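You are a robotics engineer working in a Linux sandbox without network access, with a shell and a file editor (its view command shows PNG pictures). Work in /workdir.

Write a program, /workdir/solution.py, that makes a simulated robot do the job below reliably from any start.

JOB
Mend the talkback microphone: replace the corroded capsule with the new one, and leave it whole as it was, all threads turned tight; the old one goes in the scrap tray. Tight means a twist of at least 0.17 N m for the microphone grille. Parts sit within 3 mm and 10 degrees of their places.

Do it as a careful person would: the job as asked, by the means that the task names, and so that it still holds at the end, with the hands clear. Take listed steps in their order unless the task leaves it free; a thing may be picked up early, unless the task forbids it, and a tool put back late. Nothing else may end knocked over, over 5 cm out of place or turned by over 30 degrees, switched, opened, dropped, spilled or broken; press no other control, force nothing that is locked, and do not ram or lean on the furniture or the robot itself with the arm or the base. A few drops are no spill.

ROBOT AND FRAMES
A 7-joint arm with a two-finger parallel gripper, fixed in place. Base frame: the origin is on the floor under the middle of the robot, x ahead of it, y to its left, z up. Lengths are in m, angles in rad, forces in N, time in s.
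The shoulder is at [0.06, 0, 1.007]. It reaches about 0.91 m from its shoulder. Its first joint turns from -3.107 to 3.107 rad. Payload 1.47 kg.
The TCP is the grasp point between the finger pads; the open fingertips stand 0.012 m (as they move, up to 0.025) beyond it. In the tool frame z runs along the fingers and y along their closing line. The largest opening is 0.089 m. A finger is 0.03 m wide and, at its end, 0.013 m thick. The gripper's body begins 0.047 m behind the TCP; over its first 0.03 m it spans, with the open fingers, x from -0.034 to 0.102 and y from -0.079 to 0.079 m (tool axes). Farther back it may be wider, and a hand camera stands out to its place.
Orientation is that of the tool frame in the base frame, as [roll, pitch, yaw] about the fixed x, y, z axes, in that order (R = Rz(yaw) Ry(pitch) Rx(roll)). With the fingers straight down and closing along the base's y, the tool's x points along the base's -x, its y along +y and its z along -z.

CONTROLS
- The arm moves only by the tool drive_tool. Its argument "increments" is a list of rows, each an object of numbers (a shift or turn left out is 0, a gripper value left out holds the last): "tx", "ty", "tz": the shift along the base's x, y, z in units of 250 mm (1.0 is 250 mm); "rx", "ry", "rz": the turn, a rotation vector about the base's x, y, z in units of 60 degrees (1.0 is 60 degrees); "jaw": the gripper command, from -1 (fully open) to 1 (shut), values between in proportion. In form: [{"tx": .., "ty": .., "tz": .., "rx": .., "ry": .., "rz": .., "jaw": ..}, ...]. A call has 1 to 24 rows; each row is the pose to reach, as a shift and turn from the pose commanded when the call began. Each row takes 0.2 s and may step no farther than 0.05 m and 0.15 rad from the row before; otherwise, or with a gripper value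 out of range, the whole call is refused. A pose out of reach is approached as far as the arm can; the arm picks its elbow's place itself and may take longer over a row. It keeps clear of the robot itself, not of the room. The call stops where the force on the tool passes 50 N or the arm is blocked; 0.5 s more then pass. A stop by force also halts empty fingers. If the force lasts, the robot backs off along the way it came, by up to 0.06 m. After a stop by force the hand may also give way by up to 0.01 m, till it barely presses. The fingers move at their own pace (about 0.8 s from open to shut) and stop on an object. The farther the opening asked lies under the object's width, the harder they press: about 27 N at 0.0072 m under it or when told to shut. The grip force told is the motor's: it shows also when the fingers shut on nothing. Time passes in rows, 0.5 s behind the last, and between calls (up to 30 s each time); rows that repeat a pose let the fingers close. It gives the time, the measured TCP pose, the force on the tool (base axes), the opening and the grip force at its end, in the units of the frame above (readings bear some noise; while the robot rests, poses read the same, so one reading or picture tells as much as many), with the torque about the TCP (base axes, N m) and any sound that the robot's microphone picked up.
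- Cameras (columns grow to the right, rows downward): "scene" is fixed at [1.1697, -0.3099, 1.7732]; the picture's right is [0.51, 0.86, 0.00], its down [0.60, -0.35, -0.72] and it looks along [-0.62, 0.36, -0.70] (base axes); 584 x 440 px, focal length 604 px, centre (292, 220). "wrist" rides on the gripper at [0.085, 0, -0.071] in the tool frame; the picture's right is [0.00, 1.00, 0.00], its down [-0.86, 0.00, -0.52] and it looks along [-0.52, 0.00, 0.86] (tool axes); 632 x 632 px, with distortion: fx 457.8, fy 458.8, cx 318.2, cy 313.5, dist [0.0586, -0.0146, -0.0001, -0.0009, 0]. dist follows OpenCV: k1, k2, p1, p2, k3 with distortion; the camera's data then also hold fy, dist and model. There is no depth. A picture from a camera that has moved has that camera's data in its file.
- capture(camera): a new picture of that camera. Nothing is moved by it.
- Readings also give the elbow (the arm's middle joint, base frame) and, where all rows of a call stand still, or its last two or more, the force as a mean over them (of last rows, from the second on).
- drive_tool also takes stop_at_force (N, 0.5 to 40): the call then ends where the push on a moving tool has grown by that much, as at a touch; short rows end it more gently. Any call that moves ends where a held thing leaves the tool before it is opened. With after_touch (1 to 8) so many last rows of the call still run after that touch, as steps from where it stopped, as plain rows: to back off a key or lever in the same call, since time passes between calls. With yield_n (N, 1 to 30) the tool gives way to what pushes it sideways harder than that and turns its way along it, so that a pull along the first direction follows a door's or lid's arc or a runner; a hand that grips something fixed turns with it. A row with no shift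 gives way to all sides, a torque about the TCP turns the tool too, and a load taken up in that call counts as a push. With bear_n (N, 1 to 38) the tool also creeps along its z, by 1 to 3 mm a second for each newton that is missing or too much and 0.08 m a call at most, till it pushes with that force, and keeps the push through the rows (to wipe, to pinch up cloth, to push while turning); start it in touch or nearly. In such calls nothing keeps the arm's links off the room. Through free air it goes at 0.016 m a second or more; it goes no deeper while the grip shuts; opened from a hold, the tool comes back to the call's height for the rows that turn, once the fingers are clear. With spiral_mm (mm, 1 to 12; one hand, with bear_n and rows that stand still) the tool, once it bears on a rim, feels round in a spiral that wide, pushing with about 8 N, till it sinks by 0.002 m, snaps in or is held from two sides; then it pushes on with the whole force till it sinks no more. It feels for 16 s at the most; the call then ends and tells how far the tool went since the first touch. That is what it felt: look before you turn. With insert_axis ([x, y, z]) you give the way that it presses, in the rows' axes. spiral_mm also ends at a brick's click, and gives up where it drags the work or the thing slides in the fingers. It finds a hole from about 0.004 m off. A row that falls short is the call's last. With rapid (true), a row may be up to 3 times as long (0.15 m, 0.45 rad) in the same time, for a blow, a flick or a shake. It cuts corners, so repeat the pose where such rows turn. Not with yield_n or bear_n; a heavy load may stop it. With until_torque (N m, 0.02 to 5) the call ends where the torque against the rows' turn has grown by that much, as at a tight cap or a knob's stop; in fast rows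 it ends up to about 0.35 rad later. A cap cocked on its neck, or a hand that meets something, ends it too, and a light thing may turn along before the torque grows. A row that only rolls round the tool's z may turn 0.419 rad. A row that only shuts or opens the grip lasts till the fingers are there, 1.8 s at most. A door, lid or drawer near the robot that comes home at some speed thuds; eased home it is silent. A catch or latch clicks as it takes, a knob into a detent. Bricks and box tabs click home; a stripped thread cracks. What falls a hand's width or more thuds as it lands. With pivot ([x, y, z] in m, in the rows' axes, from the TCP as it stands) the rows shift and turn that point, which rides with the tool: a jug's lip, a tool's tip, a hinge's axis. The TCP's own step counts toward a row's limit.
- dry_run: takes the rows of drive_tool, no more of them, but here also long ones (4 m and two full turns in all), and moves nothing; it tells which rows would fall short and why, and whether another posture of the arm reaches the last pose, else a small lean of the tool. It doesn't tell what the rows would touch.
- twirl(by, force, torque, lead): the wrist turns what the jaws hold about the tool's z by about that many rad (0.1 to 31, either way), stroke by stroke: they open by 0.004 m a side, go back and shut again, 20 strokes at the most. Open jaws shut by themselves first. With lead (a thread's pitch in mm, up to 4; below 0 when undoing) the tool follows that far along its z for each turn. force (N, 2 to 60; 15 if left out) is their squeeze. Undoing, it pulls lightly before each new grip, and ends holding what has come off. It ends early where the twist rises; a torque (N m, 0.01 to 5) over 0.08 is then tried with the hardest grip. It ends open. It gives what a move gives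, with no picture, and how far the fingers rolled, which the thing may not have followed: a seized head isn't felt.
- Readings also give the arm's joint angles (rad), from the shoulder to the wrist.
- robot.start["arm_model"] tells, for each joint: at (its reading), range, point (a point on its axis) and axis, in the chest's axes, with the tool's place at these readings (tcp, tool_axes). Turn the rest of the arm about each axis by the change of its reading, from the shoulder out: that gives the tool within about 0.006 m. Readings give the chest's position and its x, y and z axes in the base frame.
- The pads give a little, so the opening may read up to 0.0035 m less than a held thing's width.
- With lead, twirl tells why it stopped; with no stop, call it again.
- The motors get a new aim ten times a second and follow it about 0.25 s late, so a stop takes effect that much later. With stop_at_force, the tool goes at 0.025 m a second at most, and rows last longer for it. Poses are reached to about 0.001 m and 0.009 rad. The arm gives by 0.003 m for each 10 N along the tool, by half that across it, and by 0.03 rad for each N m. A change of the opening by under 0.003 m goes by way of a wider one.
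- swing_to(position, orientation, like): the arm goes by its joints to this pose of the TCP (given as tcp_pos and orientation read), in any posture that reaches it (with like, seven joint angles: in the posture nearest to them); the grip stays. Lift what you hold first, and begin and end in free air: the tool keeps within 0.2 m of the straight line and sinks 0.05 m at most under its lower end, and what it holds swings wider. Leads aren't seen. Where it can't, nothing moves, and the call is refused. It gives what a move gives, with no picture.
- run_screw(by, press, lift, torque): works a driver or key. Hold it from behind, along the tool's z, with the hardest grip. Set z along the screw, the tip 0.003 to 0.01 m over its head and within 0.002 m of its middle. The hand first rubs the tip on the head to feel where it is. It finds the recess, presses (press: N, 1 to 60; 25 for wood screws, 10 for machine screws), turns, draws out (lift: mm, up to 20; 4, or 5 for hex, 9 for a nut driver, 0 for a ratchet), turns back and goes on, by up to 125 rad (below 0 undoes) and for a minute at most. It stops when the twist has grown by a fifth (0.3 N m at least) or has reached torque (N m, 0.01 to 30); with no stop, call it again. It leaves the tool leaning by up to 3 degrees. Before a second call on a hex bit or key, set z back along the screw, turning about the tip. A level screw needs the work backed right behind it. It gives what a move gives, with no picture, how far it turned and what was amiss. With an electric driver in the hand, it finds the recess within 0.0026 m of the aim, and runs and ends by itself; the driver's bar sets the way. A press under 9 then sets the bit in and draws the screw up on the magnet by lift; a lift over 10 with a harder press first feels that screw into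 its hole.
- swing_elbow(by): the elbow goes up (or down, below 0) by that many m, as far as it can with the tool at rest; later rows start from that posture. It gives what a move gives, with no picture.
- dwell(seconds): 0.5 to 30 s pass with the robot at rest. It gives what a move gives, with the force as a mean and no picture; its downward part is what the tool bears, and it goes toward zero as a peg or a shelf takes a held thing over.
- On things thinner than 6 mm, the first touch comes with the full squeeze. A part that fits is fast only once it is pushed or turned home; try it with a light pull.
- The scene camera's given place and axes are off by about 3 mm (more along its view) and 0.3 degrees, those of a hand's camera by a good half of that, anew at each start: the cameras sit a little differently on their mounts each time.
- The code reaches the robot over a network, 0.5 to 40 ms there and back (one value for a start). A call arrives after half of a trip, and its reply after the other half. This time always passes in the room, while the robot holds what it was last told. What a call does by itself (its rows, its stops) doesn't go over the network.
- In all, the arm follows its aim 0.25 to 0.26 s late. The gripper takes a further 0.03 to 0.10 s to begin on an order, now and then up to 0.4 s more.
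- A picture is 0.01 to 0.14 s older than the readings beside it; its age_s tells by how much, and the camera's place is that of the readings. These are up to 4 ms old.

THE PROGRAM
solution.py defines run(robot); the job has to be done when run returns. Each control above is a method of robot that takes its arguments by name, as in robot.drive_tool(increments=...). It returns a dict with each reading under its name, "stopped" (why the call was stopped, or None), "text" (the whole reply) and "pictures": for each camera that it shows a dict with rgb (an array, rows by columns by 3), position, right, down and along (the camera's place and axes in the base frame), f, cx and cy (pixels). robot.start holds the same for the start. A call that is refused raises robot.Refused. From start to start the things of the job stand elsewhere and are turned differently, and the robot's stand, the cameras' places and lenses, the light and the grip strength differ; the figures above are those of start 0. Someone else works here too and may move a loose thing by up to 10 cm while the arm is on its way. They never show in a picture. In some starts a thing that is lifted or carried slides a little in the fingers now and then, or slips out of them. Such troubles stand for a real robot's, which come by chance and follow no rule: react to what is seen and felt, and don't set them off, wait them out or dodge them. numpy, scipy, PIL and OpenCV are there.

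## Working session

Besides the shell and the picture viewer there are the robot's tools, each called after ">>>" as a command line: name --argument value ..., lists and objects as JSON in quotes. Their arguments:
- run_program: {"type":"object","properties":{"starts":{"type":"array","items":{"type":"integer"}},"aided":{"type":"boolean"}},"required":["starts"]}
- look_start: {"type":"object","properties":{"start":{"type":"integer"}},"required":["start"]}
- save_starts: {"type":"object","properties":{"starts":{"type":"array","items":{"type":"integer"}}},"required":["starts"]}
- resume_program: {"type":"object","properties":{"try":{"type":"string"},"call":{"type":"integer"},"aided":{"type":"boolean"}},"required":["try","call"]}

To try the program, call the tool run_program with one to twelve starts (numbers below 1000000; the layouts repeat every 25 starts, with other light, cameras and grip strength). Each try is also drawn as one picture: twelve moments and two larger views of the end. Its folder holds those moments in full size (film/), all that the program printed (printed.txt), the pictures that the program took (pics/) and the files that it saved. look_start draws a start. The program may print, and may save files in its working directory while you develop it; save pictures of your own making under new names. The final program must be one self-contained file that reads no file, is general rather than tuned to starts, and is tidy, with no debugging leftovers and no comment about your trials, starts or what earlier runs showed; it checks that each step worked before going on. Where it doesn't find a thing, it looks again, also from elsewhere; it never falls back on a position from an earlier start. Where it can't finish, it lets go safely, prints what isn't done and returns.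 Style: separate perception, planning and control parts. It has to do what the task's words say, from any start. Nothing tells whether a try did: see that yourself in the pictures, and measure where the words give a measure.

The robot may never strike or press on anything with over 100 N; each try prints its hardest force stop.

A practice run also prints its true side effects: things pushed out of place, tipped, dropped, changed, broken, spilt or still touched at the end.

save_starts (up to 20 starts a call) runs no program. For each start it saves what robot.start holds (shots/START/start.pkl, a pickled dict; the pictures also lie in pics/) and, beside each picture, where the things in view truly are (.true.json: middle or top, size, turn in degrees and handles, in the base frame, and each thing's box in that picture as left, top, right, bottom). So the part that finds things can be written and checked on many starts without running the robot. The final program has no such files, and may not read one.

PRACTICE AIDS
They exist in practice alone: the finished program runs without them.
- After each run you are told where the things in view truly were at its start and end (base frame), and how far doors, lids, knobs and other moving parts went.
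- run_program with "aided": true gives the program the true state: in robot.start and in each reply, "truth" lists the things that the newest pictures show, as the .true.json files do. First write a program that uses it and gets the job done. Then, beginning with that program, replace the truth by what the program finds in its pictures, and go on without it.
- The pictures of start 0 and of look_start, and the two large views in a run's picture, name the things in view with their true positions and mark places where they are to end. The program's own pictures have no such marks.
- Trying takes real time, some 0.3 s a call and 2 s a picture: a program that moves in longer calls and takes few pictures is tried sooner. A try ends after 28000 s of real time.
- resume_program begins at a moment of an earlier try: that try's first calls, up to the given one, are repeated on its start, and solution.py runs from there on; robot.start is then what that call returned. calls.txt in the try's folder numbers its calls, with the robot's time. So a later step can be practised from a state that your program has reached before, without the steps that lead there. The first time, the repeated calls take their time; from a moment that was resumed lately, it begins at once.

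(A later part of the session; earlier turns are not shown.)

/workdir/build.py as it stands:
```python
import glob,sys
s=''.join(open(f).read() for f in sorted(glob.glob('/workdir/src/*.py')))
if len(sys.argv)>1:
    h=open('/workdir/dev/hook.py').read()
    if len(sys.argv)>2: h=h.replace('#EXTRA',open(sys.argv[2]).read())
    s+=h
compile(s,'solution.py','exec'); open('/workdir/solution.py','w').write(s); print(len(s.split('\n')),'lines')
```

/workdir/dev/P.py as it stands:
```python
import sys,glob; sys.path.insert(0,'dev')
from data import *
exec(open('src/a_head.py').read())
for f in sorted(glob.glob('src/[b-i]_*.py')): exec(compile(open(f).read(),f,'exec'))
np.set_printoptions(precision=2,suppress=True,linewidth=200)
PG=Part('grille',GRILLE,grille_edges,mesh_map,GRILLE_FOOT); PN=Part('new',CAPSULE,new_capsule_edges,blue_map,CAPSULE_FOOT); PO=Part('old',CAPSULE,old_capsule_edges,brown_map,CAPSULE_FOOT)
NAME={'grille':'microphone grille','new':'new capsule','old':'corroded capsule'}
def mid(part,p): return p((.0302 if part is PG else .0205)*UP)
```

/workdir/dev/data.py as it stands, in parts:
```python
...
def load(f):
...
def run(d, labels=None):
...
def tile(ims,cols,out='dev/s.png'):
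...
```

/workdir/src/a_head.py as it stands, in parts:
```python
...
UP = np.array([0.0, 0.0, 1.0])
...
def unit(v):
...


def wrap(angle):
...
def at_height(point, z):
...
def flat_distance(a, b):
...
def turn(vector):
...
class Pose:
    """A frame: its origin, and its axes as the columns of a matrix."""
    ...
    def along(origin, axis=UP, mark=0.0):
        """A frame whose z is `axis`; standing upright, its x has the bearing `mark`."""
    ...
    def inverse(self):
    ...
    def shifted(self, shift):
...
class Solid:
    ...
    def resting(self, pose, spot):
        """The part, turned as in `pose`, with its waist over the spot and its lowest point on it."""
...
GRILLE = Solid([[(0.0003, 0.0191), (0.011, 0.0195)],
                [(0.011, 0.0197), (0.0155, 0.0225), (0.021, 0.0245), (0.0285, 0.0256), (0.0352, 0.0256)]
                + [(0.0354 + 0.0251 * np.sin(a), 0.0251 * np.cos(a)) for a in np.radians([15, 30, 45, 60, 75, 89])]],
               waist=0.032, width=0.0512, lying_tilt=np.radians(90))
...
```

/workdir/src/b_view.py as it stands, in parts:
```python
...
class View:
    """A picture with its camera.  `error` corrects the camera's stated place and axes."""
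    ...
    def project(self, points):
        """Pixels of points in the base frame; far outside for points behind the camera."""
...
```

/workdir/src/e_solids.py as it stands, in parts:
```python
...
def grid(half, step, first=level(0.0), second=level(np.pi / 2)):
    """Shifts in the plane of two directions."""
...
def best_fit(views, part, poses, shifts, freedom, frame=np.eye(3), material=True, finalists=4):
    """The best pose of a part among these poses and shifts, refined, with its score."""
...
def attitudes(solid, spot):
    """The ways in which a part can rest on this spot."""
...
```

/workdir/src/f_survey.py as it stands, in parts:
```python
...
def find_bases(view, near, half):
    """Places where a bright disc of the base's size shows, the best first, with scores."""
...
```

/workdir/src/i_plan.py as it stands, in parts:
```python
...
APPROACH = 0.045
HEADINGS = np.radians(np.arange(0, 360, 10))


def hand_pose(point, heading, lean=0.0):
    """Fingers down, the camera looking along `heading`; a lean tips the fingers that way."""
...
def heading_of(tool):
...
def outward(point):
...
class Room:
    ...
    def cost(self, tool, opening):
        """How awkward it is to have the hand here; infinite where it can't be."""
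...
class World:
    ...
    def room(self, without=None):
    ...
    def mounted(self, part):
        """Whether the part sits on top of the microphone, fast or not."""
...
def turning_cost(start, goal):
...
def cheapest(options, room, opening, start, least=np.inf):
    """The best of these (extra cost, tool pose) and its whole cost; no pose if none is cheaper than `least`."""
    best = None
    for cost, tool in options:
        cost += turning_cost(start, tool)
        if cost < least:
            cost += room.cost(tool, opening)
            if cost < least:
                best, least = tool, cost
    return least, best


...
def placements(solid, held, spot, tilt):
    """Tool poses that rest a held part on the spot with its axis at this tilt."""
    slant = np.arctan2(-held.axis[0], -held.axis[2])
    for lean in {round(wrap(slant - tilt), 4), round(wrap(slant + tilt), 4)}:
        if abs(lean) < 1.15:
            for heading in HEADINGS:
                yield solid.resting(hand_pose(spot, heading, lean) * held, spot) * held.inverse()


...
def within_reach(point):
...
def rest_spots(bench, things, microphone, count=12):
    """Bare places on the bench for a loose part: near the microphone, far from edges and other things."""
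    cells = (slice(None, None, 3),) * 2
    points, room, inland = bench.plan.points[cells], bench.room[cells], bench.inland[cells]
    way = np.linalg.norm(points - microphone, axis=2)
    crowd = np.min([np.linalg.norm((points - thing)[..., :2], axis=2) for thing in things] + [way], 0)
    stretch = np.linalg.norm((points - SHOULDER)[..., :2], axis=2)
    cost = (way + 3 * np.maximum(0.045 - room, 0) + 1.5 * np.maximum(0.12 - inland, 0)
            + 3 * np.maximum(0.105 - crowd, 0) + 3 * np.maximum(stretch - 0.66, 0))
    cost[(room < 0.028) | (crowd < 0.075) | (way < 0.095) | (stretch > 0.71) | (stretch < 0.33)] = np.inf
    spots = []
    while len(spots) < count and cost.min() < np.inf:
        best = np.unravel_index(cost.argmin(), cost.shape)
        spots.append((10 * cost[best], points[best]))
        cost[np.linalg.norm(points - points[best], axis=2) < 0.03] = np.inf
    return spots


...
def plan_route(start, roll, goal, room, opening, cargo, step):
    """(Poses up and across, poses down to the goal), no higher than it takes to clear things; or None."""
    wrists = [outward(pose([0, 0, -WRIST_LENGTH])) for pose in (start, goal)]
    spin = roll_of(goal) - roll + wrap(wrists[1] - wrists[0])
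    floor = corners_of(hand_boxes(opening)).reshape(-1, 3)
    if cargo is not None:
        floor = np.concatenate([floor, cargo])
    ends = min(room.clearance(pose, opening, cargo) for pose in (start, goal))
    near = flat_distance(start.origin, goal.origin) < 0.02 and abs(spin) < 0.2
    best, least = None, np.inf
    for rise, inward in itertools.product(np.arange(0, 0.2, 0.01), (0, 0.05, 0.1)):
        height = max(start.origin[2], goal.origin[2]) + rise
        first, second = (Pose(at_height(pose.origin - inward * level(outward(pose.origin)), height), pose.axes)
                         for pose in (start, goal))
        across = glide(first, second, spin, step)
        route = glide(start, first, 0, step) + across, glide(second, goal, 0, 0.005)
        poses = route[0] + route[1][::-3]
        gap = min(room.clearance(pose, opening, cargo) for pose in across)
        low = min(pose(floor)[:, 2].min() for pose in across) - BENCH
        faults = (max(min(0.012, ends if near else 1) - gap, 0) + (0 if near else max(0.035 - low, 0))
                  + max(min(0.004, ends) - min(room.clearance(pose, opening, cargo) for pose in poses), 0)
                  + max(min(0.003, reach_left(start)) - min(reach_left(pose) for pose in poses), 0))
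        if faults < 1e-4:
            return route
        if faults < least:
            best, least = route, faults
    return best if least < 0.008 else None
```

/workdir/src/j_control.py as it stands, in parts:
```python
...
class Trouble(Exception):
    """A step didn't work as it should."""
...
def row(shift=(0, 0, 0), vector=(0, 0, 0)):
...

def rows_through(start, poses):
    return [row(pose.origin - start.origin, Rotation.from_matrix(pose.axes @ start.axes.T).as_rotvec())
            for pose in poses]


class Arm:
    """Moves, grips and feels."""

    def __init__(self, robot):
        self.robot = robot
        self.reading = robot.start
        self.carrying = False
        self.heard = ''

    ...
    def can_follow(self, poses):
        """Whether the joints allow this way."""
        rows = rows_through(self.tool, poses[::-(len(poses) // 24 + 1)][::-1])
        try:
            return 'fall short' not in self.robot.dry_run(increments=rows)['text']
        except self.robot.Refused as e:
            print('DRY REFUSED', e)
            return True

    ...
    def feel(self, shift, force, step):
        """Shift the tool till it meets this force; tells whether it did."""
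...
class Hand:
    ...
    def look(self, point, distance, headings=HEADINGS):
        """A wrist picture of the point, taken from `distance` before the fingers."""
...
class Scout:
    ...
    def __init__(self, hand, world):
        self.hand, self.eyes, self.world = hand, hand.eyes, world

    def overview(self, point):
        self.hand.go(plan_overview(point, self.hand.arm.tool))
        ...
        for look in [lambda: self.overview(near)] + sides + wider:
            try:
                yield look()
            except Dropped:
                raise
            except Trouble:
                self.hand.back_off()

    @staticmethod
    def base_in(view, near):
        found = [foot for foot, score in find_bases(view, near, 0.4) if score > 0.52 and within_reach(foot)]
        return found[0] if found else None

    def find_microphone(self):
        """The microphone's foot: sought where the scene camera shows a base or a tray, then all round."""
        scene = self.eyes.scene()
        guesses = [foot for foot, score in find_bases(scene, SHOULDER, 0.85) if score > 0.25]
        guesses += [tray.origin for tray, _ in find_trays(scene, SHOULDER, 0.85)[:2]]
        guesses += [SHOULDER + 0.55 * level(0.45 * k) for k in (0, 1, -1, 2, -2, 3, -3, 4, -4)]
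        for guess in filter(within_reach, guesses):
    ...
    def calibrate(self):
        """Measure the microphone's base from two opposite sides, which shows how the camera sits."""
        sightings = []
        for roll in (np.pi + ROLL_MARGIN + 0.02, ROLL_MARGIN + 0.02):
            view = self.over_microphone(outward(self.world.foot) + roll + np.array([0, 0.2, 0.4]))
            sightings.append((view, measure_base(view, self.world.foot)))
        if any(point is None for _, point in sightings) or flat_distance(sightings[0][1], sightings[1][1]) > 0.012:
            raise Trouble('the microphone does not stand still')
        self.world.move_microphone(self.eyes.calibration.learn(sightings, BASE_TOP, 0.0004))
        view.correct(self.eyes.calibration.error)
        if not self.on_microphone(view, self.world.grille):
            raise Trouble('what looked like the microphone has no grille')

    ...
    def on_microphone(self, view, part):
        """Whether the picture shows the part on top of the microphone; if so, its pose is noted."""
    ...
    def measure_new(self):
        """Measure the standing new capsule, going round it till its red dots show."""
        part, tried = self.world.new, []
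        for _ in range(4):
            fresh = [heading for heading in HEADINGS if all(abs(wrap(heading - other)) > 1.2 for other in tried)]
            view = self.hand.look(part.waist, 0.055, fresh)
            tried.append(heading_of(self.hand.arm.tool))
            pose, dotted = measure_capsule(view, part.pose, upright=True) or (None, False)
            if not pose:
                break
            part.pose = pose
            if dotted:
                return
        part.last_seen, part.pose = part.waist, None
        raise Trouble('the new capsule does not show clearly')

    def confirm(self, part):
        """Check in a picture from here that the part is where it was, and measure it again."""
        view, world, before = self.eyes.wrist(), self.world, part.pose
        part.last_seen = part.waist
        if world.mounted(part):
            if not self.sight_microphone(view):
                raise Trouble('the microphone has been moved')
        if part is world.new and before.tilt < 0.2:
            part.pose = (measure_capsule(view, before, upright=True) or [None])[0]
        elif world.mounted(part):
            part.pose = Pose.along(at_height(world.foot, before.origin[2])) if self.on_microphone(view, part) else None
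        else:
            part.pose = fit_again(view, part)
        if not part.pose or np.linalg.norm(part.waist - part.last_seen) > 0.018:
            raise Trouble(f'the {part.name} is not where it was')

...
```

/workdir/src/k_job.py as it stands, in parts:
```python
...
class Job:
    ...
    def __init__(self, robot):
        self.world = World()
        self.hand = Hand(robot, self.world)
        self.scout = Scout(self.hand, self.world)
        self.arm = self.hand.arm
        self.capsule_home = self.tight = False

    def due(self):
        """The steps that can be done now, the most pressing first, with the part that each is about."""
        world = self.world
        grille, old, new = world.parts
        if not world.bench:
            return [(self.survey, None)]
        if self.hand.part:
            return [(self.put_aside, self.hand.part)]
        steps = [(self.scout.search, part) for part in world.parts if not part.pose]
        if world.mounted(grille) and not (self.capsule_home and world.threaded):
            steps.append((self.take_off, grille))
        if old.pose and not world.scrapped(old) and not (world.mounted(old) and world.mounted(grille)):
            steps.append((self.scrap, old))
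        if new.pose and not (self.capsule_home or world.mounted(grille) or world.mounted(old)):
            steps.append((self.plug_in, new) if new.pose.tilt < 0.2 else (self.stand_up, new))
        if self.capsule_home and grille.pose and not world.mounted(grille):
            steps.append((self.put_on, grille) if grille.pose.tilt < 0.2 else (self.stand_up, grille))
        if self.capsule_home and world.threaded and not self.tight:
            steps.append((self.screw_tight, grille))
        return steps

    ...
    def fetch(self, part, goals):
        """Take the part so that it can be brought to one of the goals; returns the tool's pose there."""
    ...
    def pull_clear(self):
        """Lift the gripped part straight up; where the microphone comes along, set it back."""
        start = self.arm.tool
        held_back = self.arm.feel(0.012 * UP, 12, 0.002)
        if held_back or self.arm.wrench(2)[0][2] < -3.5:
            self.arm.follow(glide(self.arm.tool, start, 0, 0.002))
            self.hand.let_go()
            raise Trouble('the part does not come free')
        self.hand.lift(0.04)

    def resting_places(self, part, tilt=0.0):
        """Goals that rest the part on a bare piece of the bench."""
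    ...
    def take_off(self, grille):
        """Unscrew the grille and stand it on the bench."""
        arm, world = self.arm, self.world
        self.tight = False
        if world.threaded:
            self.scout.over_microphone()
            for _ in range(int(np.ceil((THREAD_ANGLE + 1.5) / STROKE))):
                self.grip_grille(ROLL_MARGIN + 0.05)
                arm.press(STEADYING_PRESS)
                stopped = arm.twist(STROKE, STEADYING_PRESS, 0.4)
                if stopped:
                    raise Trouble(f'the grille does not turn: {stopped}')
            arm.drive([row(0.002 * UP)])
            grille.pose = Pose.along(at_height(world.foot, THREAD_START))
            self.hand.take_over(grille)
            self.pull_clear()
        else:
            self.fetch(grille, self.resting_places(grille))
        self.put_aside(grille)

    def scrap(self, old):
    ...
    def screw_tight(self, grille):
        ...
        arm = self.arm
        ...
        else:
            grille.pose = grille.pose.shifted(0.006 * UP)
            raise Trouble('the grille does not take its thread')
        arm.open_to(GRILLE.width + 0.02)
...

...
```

View /workdir/runs/015_start2/film.png

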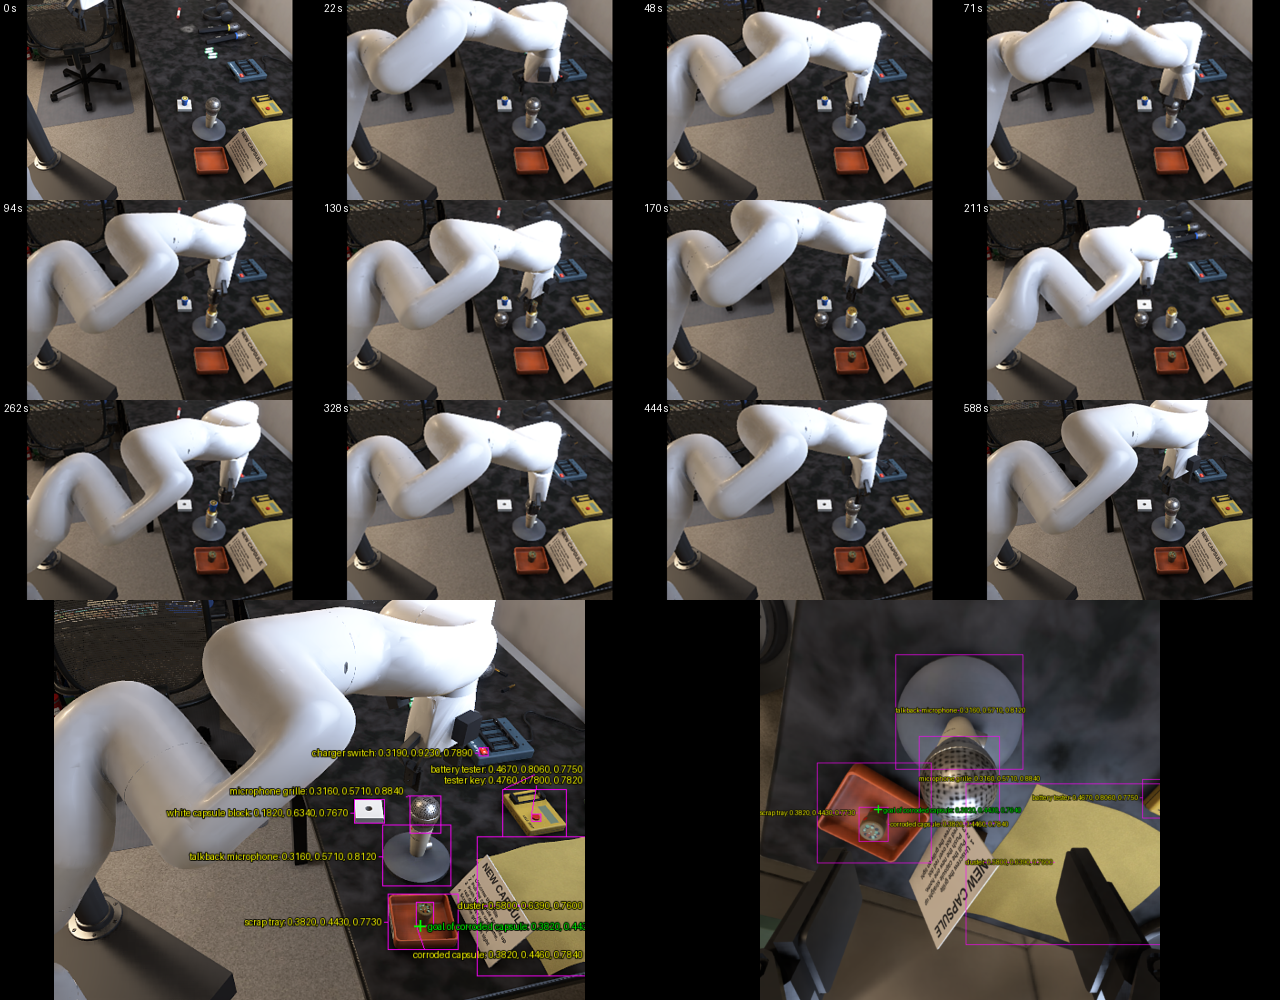

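```bash
cd /workdir; cat > dev/ed.py <<'E'
def sub(f,*pairs):
    p='/workdir/src/'+f; s=open(p).read()
    for a,b in zip(pairs[::2],pairs[1::2]):
        assert s.count(a)==1,(f,s.count(a),a)
        s=s.replace(a,b)
    open(p,'w').write(s)
def between(f,a,b,new):
    p='/workdir/src/'+f; s=open(p).read(); i=s.index(a); j=s.index(b,i+1) if b else len(s)
    open(p,'w').write(s[:i]+new+s[j:])
E
python3 - <<'E'
exec(open('dev/ed.py').read())
sub('j_control.py','''            part.pose = Pose.along(at_height(world.foot, before.origin[2])) if self.on_microphone(view, part) else None
''','''            part.pose = part.pose if self.on_microphone(view, part) else None
''',
'''        part, tried = self.world.new, []
        for _ in range(4):
            fresh = [heading for heading in HEADINGS if all(abs(wrap(heading - other)) > 1.2 for other in tried)]
            view = self.hand.look(part.waist, 0.055, fresh)
            tried.append(heading_of(self.hand.arm.tool))
''','''        part = self.world.new
        for side in outward(part.waist) + np.array([0, np.pi, np.pi / 2, -np.pi / 2]):
            view = self.hand.look(part.waist, 0.055, side + np.arange(-7, 8) / 10)
''',
'''        self.hand, self.eyes, self.world = hand, hand.eyes, world
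''','''        self.hand, self.eyes, self.world = hand, hand.eyes, world
        self.lookalikes = []
''',
'''    @staticmethod
    def base_in(view, near):
        found = [foot for foot, score in find_bases(view, near, 0.4) if score > 0.52 and within_reach(foot)]
''','''    def base_in(self, view, near):
        found = [foot for foot, score in find_bases(view, near, 0.4) if score > 0.52 and within_reach(foot)
                 and all(flat_distance(foot, other) > 0.03 for other in self.lookalikes)]
''',
'''            raise Trouble('what looked like''','''            self.lookalikes.append(self.world.foot)
            raise Trouble('what looked like''')
sub('i_plan.py','for rise, inward in itertools.product(np.arange(0, 0.2, 0.01), (0, 0.05, 0.1)):','for inward, rise in itertools.product((0, 0.05, 0.1), np.arange(0, 0.2, 0.01)):',
'''            for heading in HEADINGS:
                yield solid.resting(hand_pose(spot, heading, lean) * held, spot) * held.inverse()
''','''            tool = (solid.resting(hand_pose(spot, 0, lean) * held, spot) * held.inverse()).shifted(-spot)
            yield from (Pose(spot, swing) * tool for swing in SWINGS)
''',
'HEADINGS = np.radians(np.arange(0, 360, 10))\n','HEADINGS = np.radians(np.arange(0, 360, 10))\nSWINGS = turn(HEADINGS[:, None] * UP)\n',
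'''        cost += turning_cost(start, tool)
        if cost < least:
            cost += room.cost(tool, opening)
''','''        if cost < least:
            cost += turning_cost(start, tool)
        if cost < least:
            cost += room.cost(tool, opening)
''',
"    return spots\n","    return [(cost - spots[0][0], spot) for cost, spot in spots]\n")
sub('k_job.py','self.capsule_home = self.tight = False\n\n    def due','self.capsule_home = self.tight = self.jammed = False\n\n    def due',
'if world.mounted(grille) and not (self.capsule_home and world.threaded):','if world.mounted(grille) and (self.jammed or not (self.capsule_home and world.threaded)):',
'if self.capsule_home and world.threaded and not self.tight:','if self.capsule_home and world.threaded and not (self.tight or self.jammed):',
'''            self.fetch(grille, self.resting_places(grille))
        self.put_aside''','''            self.fetch(grille, self.resting_places(grille))
        self.jammed = False
        self.put_aside''',
'''            grille.pose = grille.pose.shifted(0.006 * UP)
            raise Trouble('the grille does not take''','''            self.jammed = True
            raise Trouble('the grille does not take''',
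'''            grille.pose = grille.pose.shifted(0.006 * UP)
            raise Trouble('the grille is tight''','''            self.jammed = True
            raise Trouble('the grille is tight''',
'self.arm.feel(0.012 * UP, 12, 0.002)','self.arm.feel(0.012 * UP, 20, 0.002)')
E
python3 build.py dev; python3 -c "
import pickle,numpy as np
E,_=pickle.load(open('dev/cal.pkl','rb')); np.set_printoptions(precision=1,suppress=True); print(np.array(E)*1000)"
```

```text
1995 lines
[[-0.2 -0.1  0.2 -1.8  2.6  0.3]
 [-0.5 -0.3 -0.9  0.2  0.4  0.9]
 [ 1.4 -0.5 -2.   0.6  1.  -0.2]
 [ 1.8 -0.6  3.2 -5.1  2.1  0.3]
 [-0.5 -0.1  2.6 -4.   0.5  0.8]
 [ 1.8 -3.2 -4.6 -0.9 -2.7  0.4]
 [ 1.2 -0.5 -2.4  4.6 -1.4 -0.6]
 [ 2.3 -0.2  2.4 -1.5  4.1 -1.2]
 [-0.3 -1.7 -1.1  0.4 -3.5 -1.8]
 [-0.3 -0.7  1.6  3.2 -2.7  1.6]
 [-0.3 -1.2 -1.1 -0.   0.8  0.7]
 [ 0.3 -2.4 -1.6  4.6  3.5  0.3]]
```

>>> run_program --starts '[0,4,18,21,22,12]' --aided true

```text
start 0: the program ran to its end; ended at 41 s after 49 calls; force stops 0; side effects: none; picture: runs/016_start0/film.png
truly, at the start (base frame, m): talkback microphone middle [0.57, 0.253, 0.812], turned -106.0 degrees; new capsule middle [0.547, 0.399, 0.786], turned -32.0 degrees; microphone grille middle [0.57, 0.253, 0.884], turned -106.0 degrees; talk scrap top [0.53, 0.109, 0.764], turned -88.0 degrees
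truly, at the end (base frame, m): talkback microphone middle [0.57, 0.253, 0.812], turned -106.0 degrees; new capsule middle [0.547, 0.399, 0.786], turned -32.0 degrees; microphone grille middle [0.57, 0.253, 0.884], turned -106.0 degrees; talk scrap top [0.53, 0.109, 0.764], turned -88.0 degrees; scrap tray middle [0.53, 0.109, 0.773], turned -88.0 degrees; white capsule block middle [0.547, 0.399, 0.767], turned -52.0 degrees
Trouble: there is no clear way
Trouble: there is no clear way
Trouble: there is no clear way
Trouble: there is no clear way
Trouble: there is no clear way
Trouble: there is no place to look from
Not done: the corroded capsule is not in the scrap tray.
Not done: the new capsule is not fitted.
Not done: the grille is not screwed on tight.
surve surve surve surve surve surve T 0.00 sim 41 cpu 11 pics 12

start 4: the program ran to its end; ended at 10 s after 19 calls; force stops 0; side effects: none; picture: runs/016_start4/film.png
truly, at the start (base frame, m): talkback microphone middle [0.703, 0.213, 0.812], turned -63.0 degrees; new capsule middle [0.725, 0.385, 0.786], turned -53.0 degrees; microphone grille middle [0.703, 0.213, 0.884], turned -63.0 degrees; talk scrap top [0.689, 0.035, 0.764], turned -105.0 degrees; scrap tray middle [0.689, 0.035, 0.773], turned -105.0 degrees
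truly, at the end (base frame, m): talkback microphone middle [0.703, 0.213, 0.812], turned -63.0 degrees; new capsule middle [0.725, 0.385, 0.786], turned -53.0 degrees; microphone grille middle [0.703, 0.213, 0.884], turned -63.0 degrees; talk scrap top [0.689, 0.035, 0.764], turned -105.0 degrees
Trouble: there is no clear way
Trouble: there is no clear way
Trouble: there is no clear way
Trouble: there is no clear way
Trouble: there is no clear way
Trouble: there is no clear way
Not done: the corroded capsule is not in the scrap tray.
Not done: the new capsule is not fitted.
Not done: the grille is not screwed on tight.
surve surve surve surve surve surve T 0.00 sim 10 cpu 4 pics 6

start 18: the program ran to its end; ended at 36 s after 46 calls; force stops 0; side effects: none; picture: runs/016_start18/film.png
truly, at the start (base frame, m): talkback microphone middle [0.641, -0.324, 0.812], turned -132.0 degrees; new capsule middle [0.822, -0.289, 0.786], turned -80.0 degrees; microphone grille middle [0.641, -0.324, 0.884], turned -132.0 degrees; talk scrap top [0.522, -0.437, 0.764], turned -130.0 degrees; scrap tray middle [0.522, -0.437, 0.773], turned -130.0 degrees
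truly, at the end (base frame, m): talkback microphone middle [0.641, -0.324, 0.812], turned -132.0 degrees; new capsule middle [0.822, -0.289, 0.786], turned -80.0 degrees; microphone grille middle [0.641, -0.324, 0.884], turned -132.0 degrees; talk scrap top [0.522, -0.437, 0.764], turned -130.0 degrees; scrap tray middle [0.522, -0.437, 0.773], turned -130.0 degrees
Trouble: there is no clear way
Trouble: there is no place to look from
Trouble: there is no place to look from
Trouble: there is no place to look from
Trouble: there is no place to look from
Trouble: there is no place to look from
Not done: the corroded capsule is not in the scrap tray.
Not done: the new capsule is not fitted.
Not done: the grille is not screwed on tight.
surve surve surve surve surve surve T 0.00 sim 36 cpu 10 pics 12

start 21: the program ran to its end; ended at 388 s after 244 calls; force stops 0; side effects: none; picture: runs/016_start21/film.png
truly, at the start (base frame, m): talkback microphone middle [0.566, 0.257, 0.812], turned -38.0 degrees; new capsule middle [0.644, 0.159, 0.786], turned 0.0 degrees; microphone grille middle [0.566, 0.257, 0.884], turned -38.0 degrees; talk scrap top [0.571, 0.052, 0.764], turned -50.0 degrees; scrap tray middle [0.571, 0.052, 0.773], turned -50.0 degrees
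truly, at the end (base frame, m): talkback microphone middle [0.566, 0.258, 0.812], turned -38.0 degrees; microphone grille middle [0.566, 0.258, 0.884], turned 15.0 degrees; corroded capsule middle [0.572, 0.055, 0.784], turned -18.0 degrees; talk scrap top [0.571, 0.052, 0.764], turned -50.0 degrees; white capsule block middle [0.644, 0.159, 0.767], turned -20.0 degrees; tester key middle [0.759, 0.356, 0.782], slid to -0.0 (shut 0.0, open 0.002); scrap tray middle [0.571, 0.052, 0.773], turned -50.0 degrees; battery tester middle [0.75, 0.382, 0.775], turned 45.0 degrees; charger switch middle [0.601, 0.499, 0.789], turned to -12.0 degrees (shut -12.0, open 12.0); duster middle [0.863, 0.214, 0.76]; battery charger middle [0.601, 0.573, 0.778], turned 45.0 degrees; dead cell tub middle [0.905, 0.481, 0.795], turned 45.0 degrees
truly, parts that move: spring contact slides from 0 (shut) to 3 (open) mm: -0 at the start, -0 to -0 on the way, -0 at the end; charger switch turns from -12 (shut) to 12 (open) degrees: -12 at the start, -12 to -12 on the way, -12 at the end; tester key slides from 0 (shut) to 2 (open) mm: -0 at the start, -0 to -0 on the way, -0 at the end
Trouble: there is no clear way
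Trouble: there is no clear way
Trouble: there is no clear way
surve take_ scrap plug_ put_o put_o put_o put_o screw T 0.28 sim 388 cpu 37 pics 20

start 22: the program ran to its end; ended at 165 s after 91 calls; force stops 0; side effects: none; picture: runs/016_start22/film.png
truly, at the start (base frame, m): talkback microphone middle [0.69, 0.262, 0.812], turned -83.0 degrees; new capsule middle [0.618, 0.415, 0.786], turned -47.0 degrees; microphone grille middle [0.69, 0.262, 0.884], turned -83.0 degrees; talk scrap top [0.625, 0.095, 0.764], turned -68.0 degrees; scrap tray middle [0.625, 0.095, 0.773], turned -68.0 degrees
truly, at the end (base frame, m): talkback microphone middle [0.69, 0.262, 0.812], turned -83.0 degrees; new capsule middle [0.618, 0.415, 0.786], turned -47.0 degrees; microphone grille middle [0.69, 0.262, 0.884], turned -83.0 degrees; talk scrap top [0.625, 0.095, 0.764], turned -68.0 degrees; scrap tray middle [0.625, 0.095, 0.773], turned -68.0 degrees; white capsule block middle [0.618, 0.415, 0.767], turned -67.0 degrees; duster middle [0.912, 0.142, 0.76]; battery tester middle [0.95, 0.34, 0.775], turned 0.0 degrees; charger switch middle [0.928, 0.528, 0.789], turned to -12.0 degrees (shut -12.0, open 12.0)
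truly, parts that move: tester key slides from 0 (shut) to 2 (open) mm: -0 at the start, -0 to -0 on the way, -0 at the end; charger switch turns from -12 (shut) to 12 (open) degrees: -12 at the start, -12 to -12 on the way, -12 at the end; spring contact slides from 0 (shut) to 3 (open) mm: -0 at the start, -0 to -0 on the way, -0 at the end
Trouble: there is no clear way
Trouble: there is no clear way
Trouble: there is no place to look from
Trouble: there is no place to look from
Trouble: there is no place to look from
Trouble: there is no place to look from
Not done: the corroded capsule is not in the scrap tray.
Not done: the new capsule is not fitted.
Not done: the grille is not screwed on tight.
surve surve surve surve surve surve T 0.00 sim 164 cpu 27 pics 18

start 12: the program ran to its end; ended at 132 s after 90 calls; force stops 0; side effects: none; picture: runs/016_start12/film.png
truly, at the start (base frame, m): talkback microphone middle [0.545, 0.153, 0.812], turned -72.0 degrees; new capsule middle [0.694, 0.26, 0.786], turned -70.0 degrees; microphone grille middle [0.545, 0.153, 0.884], turned -72.0 degrees; talk scrap top [0.53, -0.001, 0.764], turned -91.0 degrees
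truly, at the end (base frame, m): talkback microphone middle [0.545, 0.153, 0.812], turned -72.0 degrees; new capsule middle [0.694, 0.26, 0.786], turned -70.0 degrees; microphone grille middle [0.545, 0.153, 0.884], turned -72.0 degrees; talk scrap top [0.53, -0.001, 0.764], turned -91.0 degrees; scrap tray middle [0.53, -0.001, 0.773], turned -91.0 degrees; white capsule block middle [0.694, 0.26, 0.767], turned -90.0 degrees; tester key middle [0.888, 0.215, 0.782], slid to -0.0 (shut 0.0, open 0.002); duster middle [0.862, 0.042, 0.76]; battery tester middle [0.9, 0.24, 0.775], turned 0.0 degrees
truly, parts that move: tester key slides from 0 (shut) to 2 (open) mm: -0 at the start, -0 to -0 on the way, -0 at the end
Trouble: there is no clear way
Trouble: there is no clear way
Trouble: there is no clear way
Trouble: there is no clear way
Trouble: there is no clear way
Trouble: there is no place to look from
Not done: the corroded capsule is not in the scrap tray.
Not done: the new capsule is not fitted.
Not done: the grille is not screwed on tight.
surve surve surve surve surve surve T 0.00 sim 132 cpu 11 pics 18
```

```bash
cd /workdir; cat > dev/tr.sh <<'E'
#!/bin/bash
cut -c1-${W:-190} runs/$1/trace.txt | sed 's/drive_tool/dt/; s/stop_at_force/saf/; s/the force on the tool changed/force/'
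E
chmod +x dev/tr.sh; for s in 0 4 18 22 12 21; do echo "-- $s"; W=260 dev/tr.sh 016_start$s | grep -B2 "dry" | head -6; done
```

```text
-- 0
   pic 3
 > calibrate
   dry would fall short: row 10, 11, 12, 13, 14, 15, 16, 17, 18, 19, 20 (row 10: joint 7 at its end (1 is at the shoulder); short by 0.004 m and 2.094 rad; another posture of the arm reaches the last pose)
--
   pic 5
 > calibrate
-- 4
   1 dt 1  [ 463.    -8.5 1143. ] roll 0.02 lean -0.00 F [0.0, -0.4, 0.3] Tz 0.02 w 0.089  
   pic 2
   dry would fall short: row 10, 11, 12, 13, 14, 15, 16 (row 10: joint 7 at its end (1 is at the shoulder); short by 0.005 m and 1.99 rad; another posture of the arm reaches the last pose)
--
   2 dt 1  [ 463.    -8.5 1143. ] roll 0.02 lean -0.00 F [0.2, 0.8, -0.4] Tz 0.03 w 0.089  
   pic 3
-- 18
   pic 3
 > calibrate
   dry would fall short: row 10, 11, 12, 13, 14, 15, 16, 17, 18, 19, 20, 21, 22 (row 10: joint 7 at its end (1 is at the shoulder); short by 0.005 m and 2.199 rad; another posture of the arm reaches the last pose)
-- 22
 > sight_microphone
 < sight_microphone [689.6 261.7] err [-0.4 -0.3] cal [0. 0. 0. 0. 0. 0.]
   dry would fall short: row 9, 10, 11, 15 (row 9: joint 1 at its end (1 is at the shoulder); short by 0.002 m and 0.209 rad; another posture of the arm reaches the last pose)
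--
 > sight_microphone
 < sight_microphone [689.5 261.5] err [-0.5 -0.5] cal [0. 0. 0. 0. 0. 0.]
-- 12
 > sight_microphone
 < sight_microphone [544.3 152.7] err [-0.7 -0.3] cal [0. 0. 0. 0. 0. 0.]
   dry would fall short: row 15 (row 15: joint 7 at its end (1 is at the shoulder); short by 0.0 m and 0.175 rad; another posture of the arm reaches the last pose)
--
 > sight_microphone
 < sight_microphone [544.5 152.8] err [-0.5 -0.2] cal [0. 0. 0. 0. 0. 0.]
-- 21
== put_on grille
   223 dt 1  [566.9 256.3 942.8] roll 0.62 lean -0.00 F [-1.4, 0.5, -0.4] Tz -0.01 w 0.0731  
   dry would fall short: row 10, 11, 12, 13, 14, 15, 16, 17, 18, 19, 20 (row 10: joint 7 at its end (1 is at the shoulder); short by 0.003 m and 1.902 rad; another posture of the arm reaches the last pose)
--
== put_on grille
   228 dt 1  [566.6 256.5 949.9] roll 0.62 lean -0.00 F [-0.2, 0.5, 0.5] Tz 0.01 w 0.0731  
```

```bash
cd /workdir; python3 - <<'E'
exec(open('dev/ed.py').read())
between('j_control.py','def rows_through','class Arm','''def rows_through(start, poses):
    """Rows for these poses; a turn that goes on past half a circle keeps its direction."""
    rows, last = [], np.zeros(3)
    for pose in poses:
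        vector = Rotation.from_matrix(pose.axes @ start.axes.T).as_rotvec()
        if np.linalg.norm(vector - last) > np.pi:
            vector = vector - 2 * np.pi * unit(vector)
        rows.append(row(pose.origin - start.origin, vector))
        last = vector
    return rows


''')
sub('j_control.py',"rows = rows_through(self.tool, poses[::-(len(poses) // 24 + 1)][::-1])","rows = rows_through(self.tool, poses)[::-(len(poses) // 24 + 1)][::-1]")
E
python3 build.py dev
```

```text
2002 lines
```

>>> run_program --starts '[0,4,18,22,12]' --aided true

```text
start 0: the program ran to its end; ended at 447 s after 294 calls; force stops 0; side effects: none; picture: runs/017_start0/film.png
truly, at the start (base frame, m): talkback microphone middle [0.57, 0.253, 0.812], turned -106.0 degrees; new capsule middle [0.547, 0.399, 0.786], turned -32.0 degrees; microphone grille middle [0.57, 0.253, 0.884], turned -106.0 degrees; talk scrap top [0.53, 0.109, 0.764], turned -88.0 degrees
truly, at the end (base frame, m): talkback microphone middle [0.57, 0.254, 0.812], turned -106.0 degrees; microphone grille middle [0.57, 0.254, 0.884], turned -4.0 degrees; corroded capsule middle [0.531, 0.111, 0.784], turned -146.0 degrees; talk scrap top [0.531, 0.11, 0.764], turned -88.0 degrees; white capsule block middle [0.547, 0.399, 0.767], turned -52.0 degrees; scrap tray middle [0.531, 0.11, 0.773], turned -88.0 degrees; tester key middle [0.838, 0.315, 0.782], slid to -0.0 (shut 0.0, open 0.002); duster middle [0.812, 0.142, 0.76]; battery tester middle [0.85, 0.34, 0.775], turned 0.0 degrees; charger switch middle [0.828, 0.528, 0.789], turned to -12.0 degrees (shut -12.0, open 12.0)
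truly, parts that move: tester key slides from 0 (shut) to 2 (open) mm: -0 at the start, -0 to -0 on the way, -0 at the end; charger switch turns from -12 (shut) to 12 (open) degrees: -12 at the start, -12 to -12 on the way, -12 at the end
Trouble: the grille is not where it was
surve take_ scrap plug_ put_o searc put_o screw T 0.24 sim 447 cpu 32 pics 25

start 4: the program ran to its end; ended at 475 s after 321 calls; force stops 0; side effects: none; picture: runs/017_start4/film.png
truly, at the start (base frame, m): talkback microphone middle [0.703, 0.213, 0.812], turned -63.0 degrees; new capsule middle [0.725, 0.385, 0.786], turned -53.0 degrees; microphone grille middle [0.703, 0.213, 0.884], turned -63.0 degrees; talk scrap top [0.689, 0.035, 0.764], turned -105.0 degrees; scrap tray middle [0.689, 0.035, 0.773], turned -105.0 degrees
truly, at the end (base frame, m): talkback microphone middle [0.704, 0.213, 0.812], turned -63.0 degrees; microphone grille middle [0.704, 0.213, 0.884], turned 23.0 degrees; corroded capsule middle [0.69, 0.038, 0.784], turned -132.0 degrees; talk scrap top [0.689, 0.035, 0.764], turned -105.0 degrees; white capsule block middle [0.725, 0.386, 0.767], turned -73.0 degrees; scrap tray middle [0.689, 0.035, 0.773], turned -105.0 degrees; duster middle [0.962, 0.092, 0.76]
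truly, parts that move: spring contact slides from 0 (shut) to 3 (open) mm: -0 at the start, -0 to -0 on the way, -0 at the end; charger switch turns from -12 (shut) to 12 (open) degrees: -12 at the start, -12 to -12 on the way, -12 at the end; tester key slides from 0 (shut) to 2 (open) mm: -0 at the start, -0 to -0 on the way, -0 at the end
Trouble: there is no clear way
surve take_ scrap plug_ plug_ put_o screw T 0.27 sim 475 cpu 43 pics 24

start 18: the program ran to its end; ended at 238 s after 177 calls; force stops 0; side effects: none; picture: runs/017_start18/film.png
truly, at the start (base frame, m): talkback microphone middle [0.641, -0.324, 0.812], turned -132.0 degrees; new capsule middle [0.822, -0.289, 0.786], turned -80.0 degrees; microphone grille middle [0.641, -0.324, 0.884], turned -132.0 degrees; talk scrap top [0.522, -0.437, 0.764], turned -130.0 degrees; scrap tray middle [0.522, -0.437, 0.773], turned -130.0 degrees
truly, at the end (base frame, m): talkback microphone middle [0.642, -0.324, 0.812], turned -132.0 degrees; new capsule middle [0.822, -0.289, 0.786], turned -80.0 degrees; microphone grille middle [0.691, -0.214, 0.79], turned -31.0 degrees; corroded capsule middle [0.526, -0.434, 0.784], turned -151.0 degrees; talk scrap top [0.523, -0.438, 0.764], turned -130.0 degrees; scrap tray middle [0.523, -0.438, 0.773], turned -130.0 degrees; white capsule block middle [0.822, -0.289, 0.767], turned -100.0 degrees; tester key middle [0.886, -0.511, 0.782], slid to -0.0 (shut 0.0, open 0.002); duster middle [0.745, -0.615, 0.76]; battery tester middle [0.912, -0.502, 0.775], turned -45.0 degrees
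truly, parts that move: tester key slides from 0 (shut) to 2 (open) mm: -0 at the start, -0 to -0 on the way, -0 at the end; charger switch turns from -12 (shut) to 12 (open) degrees: -12 at the start, -12 to -12 on the way, -12 at the end; spring contact slides from 0 (shut) to 3 (open) mm: -0 at the start, -0 to -0 on the way, -0 at the end
Trouble: there is no place to look from
Trouble: there is no place to look from
Trouble: there is no place to look from
Trouble: there is no place to look from
Trouble: there is no place to look from
Trouble: there is no place to look from
Not done: the new capsule is not fitted.
Not done: the grille is not screwed on tight.
surve take_ scrap plug_ plug_ plug_ plug_ plug_ plug_ T 0.01 sim 238 cpu 21 pics 21

start 22: the program ran to its end; ended at 165 s after 88 calls; force stops 0; side effects: none; picture: runs/017_start22/film.png
truly, at the start (base frame, m): talkback microphone middle [0.69, 0.262, 0.812], turned -83.0 degrees; new capsule middle [0.618, 0.415, 0.786], turned -47.0 degrees; microphone grille middle [0.69, 0.262, 0.884], turned -83.0 degrees; talk scrap top [0.625, 0.095, 0.764], turned -68.0 degrees; scrap tray middle [0.625, 0.095, 0.773], turned -68.0 degrees
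truly, at the end (base frame, m): talkback microphone middle [0.69, 0.262, 0.812], turned -83.0 degrees; new capsule middle [0.618, 0.415, 0.786], turned -47.0 degrees; microphone grille middle [0.69, 0.262, 0.884], turned -83.0 degrees; talk scrap top [0.625, 0.095, 0.764], turned -68.0 degrees; scrap tray middle [0.625, 0.095, 0.773], turned -68.0 degrees; white capsule block middle [0.618, 0.415, 0.767], turned -67.0 degrees; duster middle [0.912, 0.142, 0.76]; battery tester middle [0.95, 0.34, 0.775], turned 0.0 degrees; charger switch middle [0.928, 0.528, 0.789], turned to -12.0 degrees (shut -12.0, open 12.0)
truly, parts that move: tester key slides from 0 (shut) to 2 (open) mm: -0 at the start, -0 to -0 on the way, -0 at the end; charger switch turns from -12 (shut) to 12 (open) degrees: -12 at the start, -12 to -12 on the way, -12 at the end
Trouble: there is no clear way
Trouble: there is no clear way
Trouble: there is no place to look from
Trouble: there is no place to look from
Trouble: there is no place to look from
Trouble: there is no place to look from
Not done: the corroded capsule is not in the scrap tray.
Not done: the new capsule is not fitted.
Not done: the grille is not screwed on tight.
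surve surve surve surve surve surve T 0.00 sim 165 cpu 28 pics 18

start 12: the program ran to its end; ended at 368 s after 249 calls; force stops 0; side effects: none; picture: runs/017_start12/film.png
truly, at the start (base frame, m): talkback microphone middle [0.545, 0.153, 0.812], turned -72.0 degrees; new capsule middle [0.694, 0.26, 0.786], turned -70.0 degrees; microphone grille middle [0.545, 0.153, 0.884], turned -72.0 degrees; talk scrap top [0.53, -0.001, 0.764], turned -91.0 degrees
truly, at the end (base frame, m): talkback microphone middle [0.545, 0.154, 0.812], turned -72.0 degrees; microphone grille middle [0.545, 0.154, 0.884], turned -14.0 degrees; corroded capsule middle [0.532, 0.001, 0.784], turned -92.0 degrees; talk scrap top [0.53, -0.001, 0.764], turned -91.0 degrees; scrap tray middle [0.53, -0.001, 0.773], turned -91.0 degrees; white capsule block middle [0.694, 0.26, 0.767], turned -90.0 degrees; tester key middle [0.888, 0.215, 0.782], slid to -0.0 (shut 0.0, open 0.002); duster middle [0.862, 0.042, 0.76]; battery tester middle [0.9, 0.24, 0.775], turned 0.0 degrees
truly, parts that move: tester key slides from 0 (shut) to 2 (open) mm: -0 at the start, -0 to -0 on the way, -0 at the end; charger switch turns from -12 (shut) to 12 (open) degrees: -12 at the start, -12 to -12 on the way, -12 at the end; spring contact slides from 0 (shut) to 3 (open) mm: -0 at the start, -0 to -0 on the way, -0 at the end
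surve take_ scrap plug_ put_o screw T 0.24 sim 368 cpu 24 pics 20
```

```bash
cd /workdir; echo 0; dev/tr.sh 017_start0 | grep -A14 -m1 "== put_on"; echo 4;  W=260 dev/tr.sh 017_start4 | grep -B5 -A2 " ! " | head -20; echo 18; W=260 dev/tr.sh 017_start18 | grep -B8 -A2 " ! " | head -14; echo 22;  W=260 dev/tr.sh 017_start22 | head -24
```

```text
0
== put_on grille
   228 dt 1  [570.  254.3 942.8] roll 0.88 lean -0.00 F [-0.5, 0.0, -1.0] Tz -0.01 w 0.073  
   233 dt 22  [513.7 299.1 942.7] roll 3.28 lean -0.01 F [0.4, 0.0, -0.5] Tz 0.03 w 0.073  
   236 dt 10  [486.6 318.  942.8] roll 4.42 lean -0.00 F [0.1, -0.7, 0.1] Tz -0.01 w 0.073  
   240 dt 20 {'saf': 8} [485.3 318.3 847.2] roll 4.42 lean 0.00 F [-0.5, 0.8, 0.6] Tz 0.0 w 0.073  
 > confirm grille
   pic 18
 !  confirm the grille is not where it was
 !  put_on the grille is not where it was
   247 dt 12 {'saf': 12} [486.7 317.8 906.9] roll 4.42 lean -0.00 F [-0.9, -0.2, -0.7] Tz -0.01 w 0.073  
== search grille
   248 dt 1  [486.7 317.8 906.9] roll 4.42 lean -0.00 F [0.3, 0.6, -0.1] Tz 0.04 w 0.089  
   252 dt 19  [ 403.9  256.8 1100.4] roll 5.78 lean 0.00 F [0.7, -0.8, 0.5] Tz 0.02 w 0.089  
   253 dt 1 {'saf': 8} [ 406.4  259.8 1099.3] roll 5.78 lean 0.00 F [0.7, 0.1, -0.2] Tz 0.02 w 0.089  
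   pic 19
4
 > sight_socket
 < sight_socket [703.4 213.1] err [0.4 0.1] sock [0.4 0.3] -152.9 cal [ 0.2 -1.3  0.   0.5  0.1  0. ]
 < measure_socket [703.4 213.1] err [0.4 0.1] sock [-0.  -0.2] -152.9 cal [ 1.  -2.   0.  -2.  -2.4 -0.7]
 > measure_new
   dry would fall short: row 7 (row 7: the arm is stretched; short by 0.01 m and 0.244 rad; another posture of the arm reaches the last pose)
 !  measure_new there is no clear way
 !  plug_in there is no clear way
   196 dt 1  [703.  207.2 949.7] roll 1.25 lean 0.20 F [-0.5, 1.1, 0.1] Tz 0.02 w 0.0598  
== plug_in new capsule
18
   172 dt 1 {'saf': 8} [ 641.5 -324.8  949.9] roll 2.23 lean -0.00 F [0.4, 0.5, 0.2] Tz -0.01 w 0.0454  
   pic 12
 > sight_microphone
 < sight_microphone [ 642. -325.] err [-0. -1.] sock [-0.3 -0.5] 138.1 cal [ 1.2 -1.  -3.   0.7  0.6  0.1]
 > sight_socket
 < sight_socket [ 642. -325.] err [-0. -1.] sock [-0.3  0.7] 138.3 cal [ 1.2 -1.  -3.   0.7  0.6  0.1]
 < measure_socket [ 642. -325.] err [-0. -1.] sock [-0.1  0.3] 138.3 cal [ 0.9 -1.8 -3.1 -1.9  1.7  0.3]
 > measure_new
 !  measure_new there is no place to look from
 !  plug_in there is no place to look from
   174 dt 1  [ 641.5 -324.8  949.9] roll 2.23 lean -0.00 F [-0.3, 0.9, -1.1] Tz 0.02 w 0.0602  
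== plug_in new capsule
--
   185 dt 1 {'saf': 8} [ 642.  -324.1  949.4] roll 4.77 lean -0.00 F [0.6, -0.5, 0.6] Tz -0.03 w 0.06  
22
== survey
   1 dt 1  [ 376.3    7.6 1071. ] roll 6.26 lean -0.00 F [-0.2, 0.9, -0.1] Tz 0.0 w 0.089  
   pic 2
   5 dt 11  [ 541.9  195.8 1100.1] roll 5.78 lean 0.00 F [0.0, 0.1, 0.0] Tz -0.01 w 0.089  
   6 dt 1 {'saf': 8} [ 541.9  195.7 1100. ] roll 5.79 lean 0.00 F [-0.8, -0.3, -0.8] Tz -0.01 w 0.089  
   pic 3
 > calibrate
   15 dt 17  [ 641.1  234.8 1099.6] roll 4.13 lean -0.20 F [-0.1, -0.4, -0.3] Tz -0.01 w 0.089  
   21 dt 22 {'saf': 8} [673.4 247.7 996.3] roll 4.13 lean -0.20 F [-0.8, 0.5, -0.2] Tz 0.02 w 0.089  
   23 dt 10 {'saf': 8} [689.  253.5 948.9] roll 4.13 lean -0.20 F [0.0, 0.2, 0.1] Tz 0.01 w 0.089  
   pic 4
 > sight_microphone
 < sight_microphone [689.8 261.4] err [-0.2 -0.6] cal [0. 0. 0. 0. 0. 0.]
   dry would fall short: row 9, 10 (row 9: joint 1 at its end (1 is at the shoulder); short by 0.001 m and 0.192 rad; another posture of the arm reaches the last pose)
 !  calibrate there is no clear way
 !  survey there is no clear way
== survey
   26 dt 1  [688.9 253.6 949.3] roll 4.13 lean -0.20 F [0.1, -0.1, 0.0] Tz -0.02 w 0.089  
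   pic 5
   33 dt 21  [ 494.3  178.  1099.5] roll 5.79 lean 0.00 F [0.0, 0.0, -0.4] Tz -0.01 w 0.089  
   36 dt 11 {'saf': 8} [ 541.8  196.  1100.2] roll 5.78 lean -0.00 F [-0.3, -1.0, -0.1] Tz 0.02 w 0.089  
   pic 6
 > calibrate
   44 dt 17  [ 642.4  234.5 1100.9] roll 4.14 lean -0.20 F [1.0, 0.7, 0.8] Tz 0.0 w 0.089  
```

```bash
cd /workdir; cat >> dev/data.py <<'E'
def rec(d,k):
    """record of 'pic k' in trace.txt"""
    return run('runs/'+d)[k-2]
def tview(r): return View(r['pic'],r['error'] if r['cam']=='wrist' else np.zeros(6))
E
cat >> dev/P.py <<'E'
def tview(r): return View(r['pic'],r['error'] if r['cam']=='wrist' else np.zeros(6))
def ttool(r): return Pose(np.array(r['pos']),Rotation.from_euler('xyz',r['ori']).as_matrix())
def gam(x): return (255*(np.clip(x,0,255)/255.)**0.6).astype(np.uint8)
def draw(v,part,pose,im=None,col=(0,255,0)):
    im=gam(v.rgb) if im is None else im
    for q in v.project(pose(part.edges(v,pose).points)): cv2.circle(im,tuple(np.round(q).astype(int)),1,col,-1)
    return im
E
python3 - <<'E'
exec(open('dev/P.py').read())
ims=[]
for k in (7,18):
    r=rec('017_start0',k); v=tview(r); t=r['T']['microphone grille']; print(t['centre'],t['tilt'])
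    part=PG; part.pose=Pose.along(at_height(t['centre'],.76)); shifts=grid(.012,.0015)
    pose,score=best_fit([v],part,[part.pose],shifts,[0.003, 0.003, 0.0005, 0.005, 0.005, 0.1])
    o=[x for x in attitudes(GRILLE,at_height(t['centre'],.76)) if x.tilt>.8]
    p2,s2=best_fit([v],part,o,shifts,[0.003, 0.003, 0.0005, 0.005, 0.005, 0.1]); print(score,s2,np.degrees(p2.tilt))
    ims+=[draw(v,part,p2,draw(v,part,pose),(255,0,0))]
ims.append(gam(v.rgb))
tile(ims,3)
E
```

```text
[0.486, 0.318, 0.79] 0
1.779565362736865 1.1238032143223793 90.00641999806102
[0.442, 0.28, 0.79] 0
1.2814361433818244 0.8577334577895307 89.98774505977038
```

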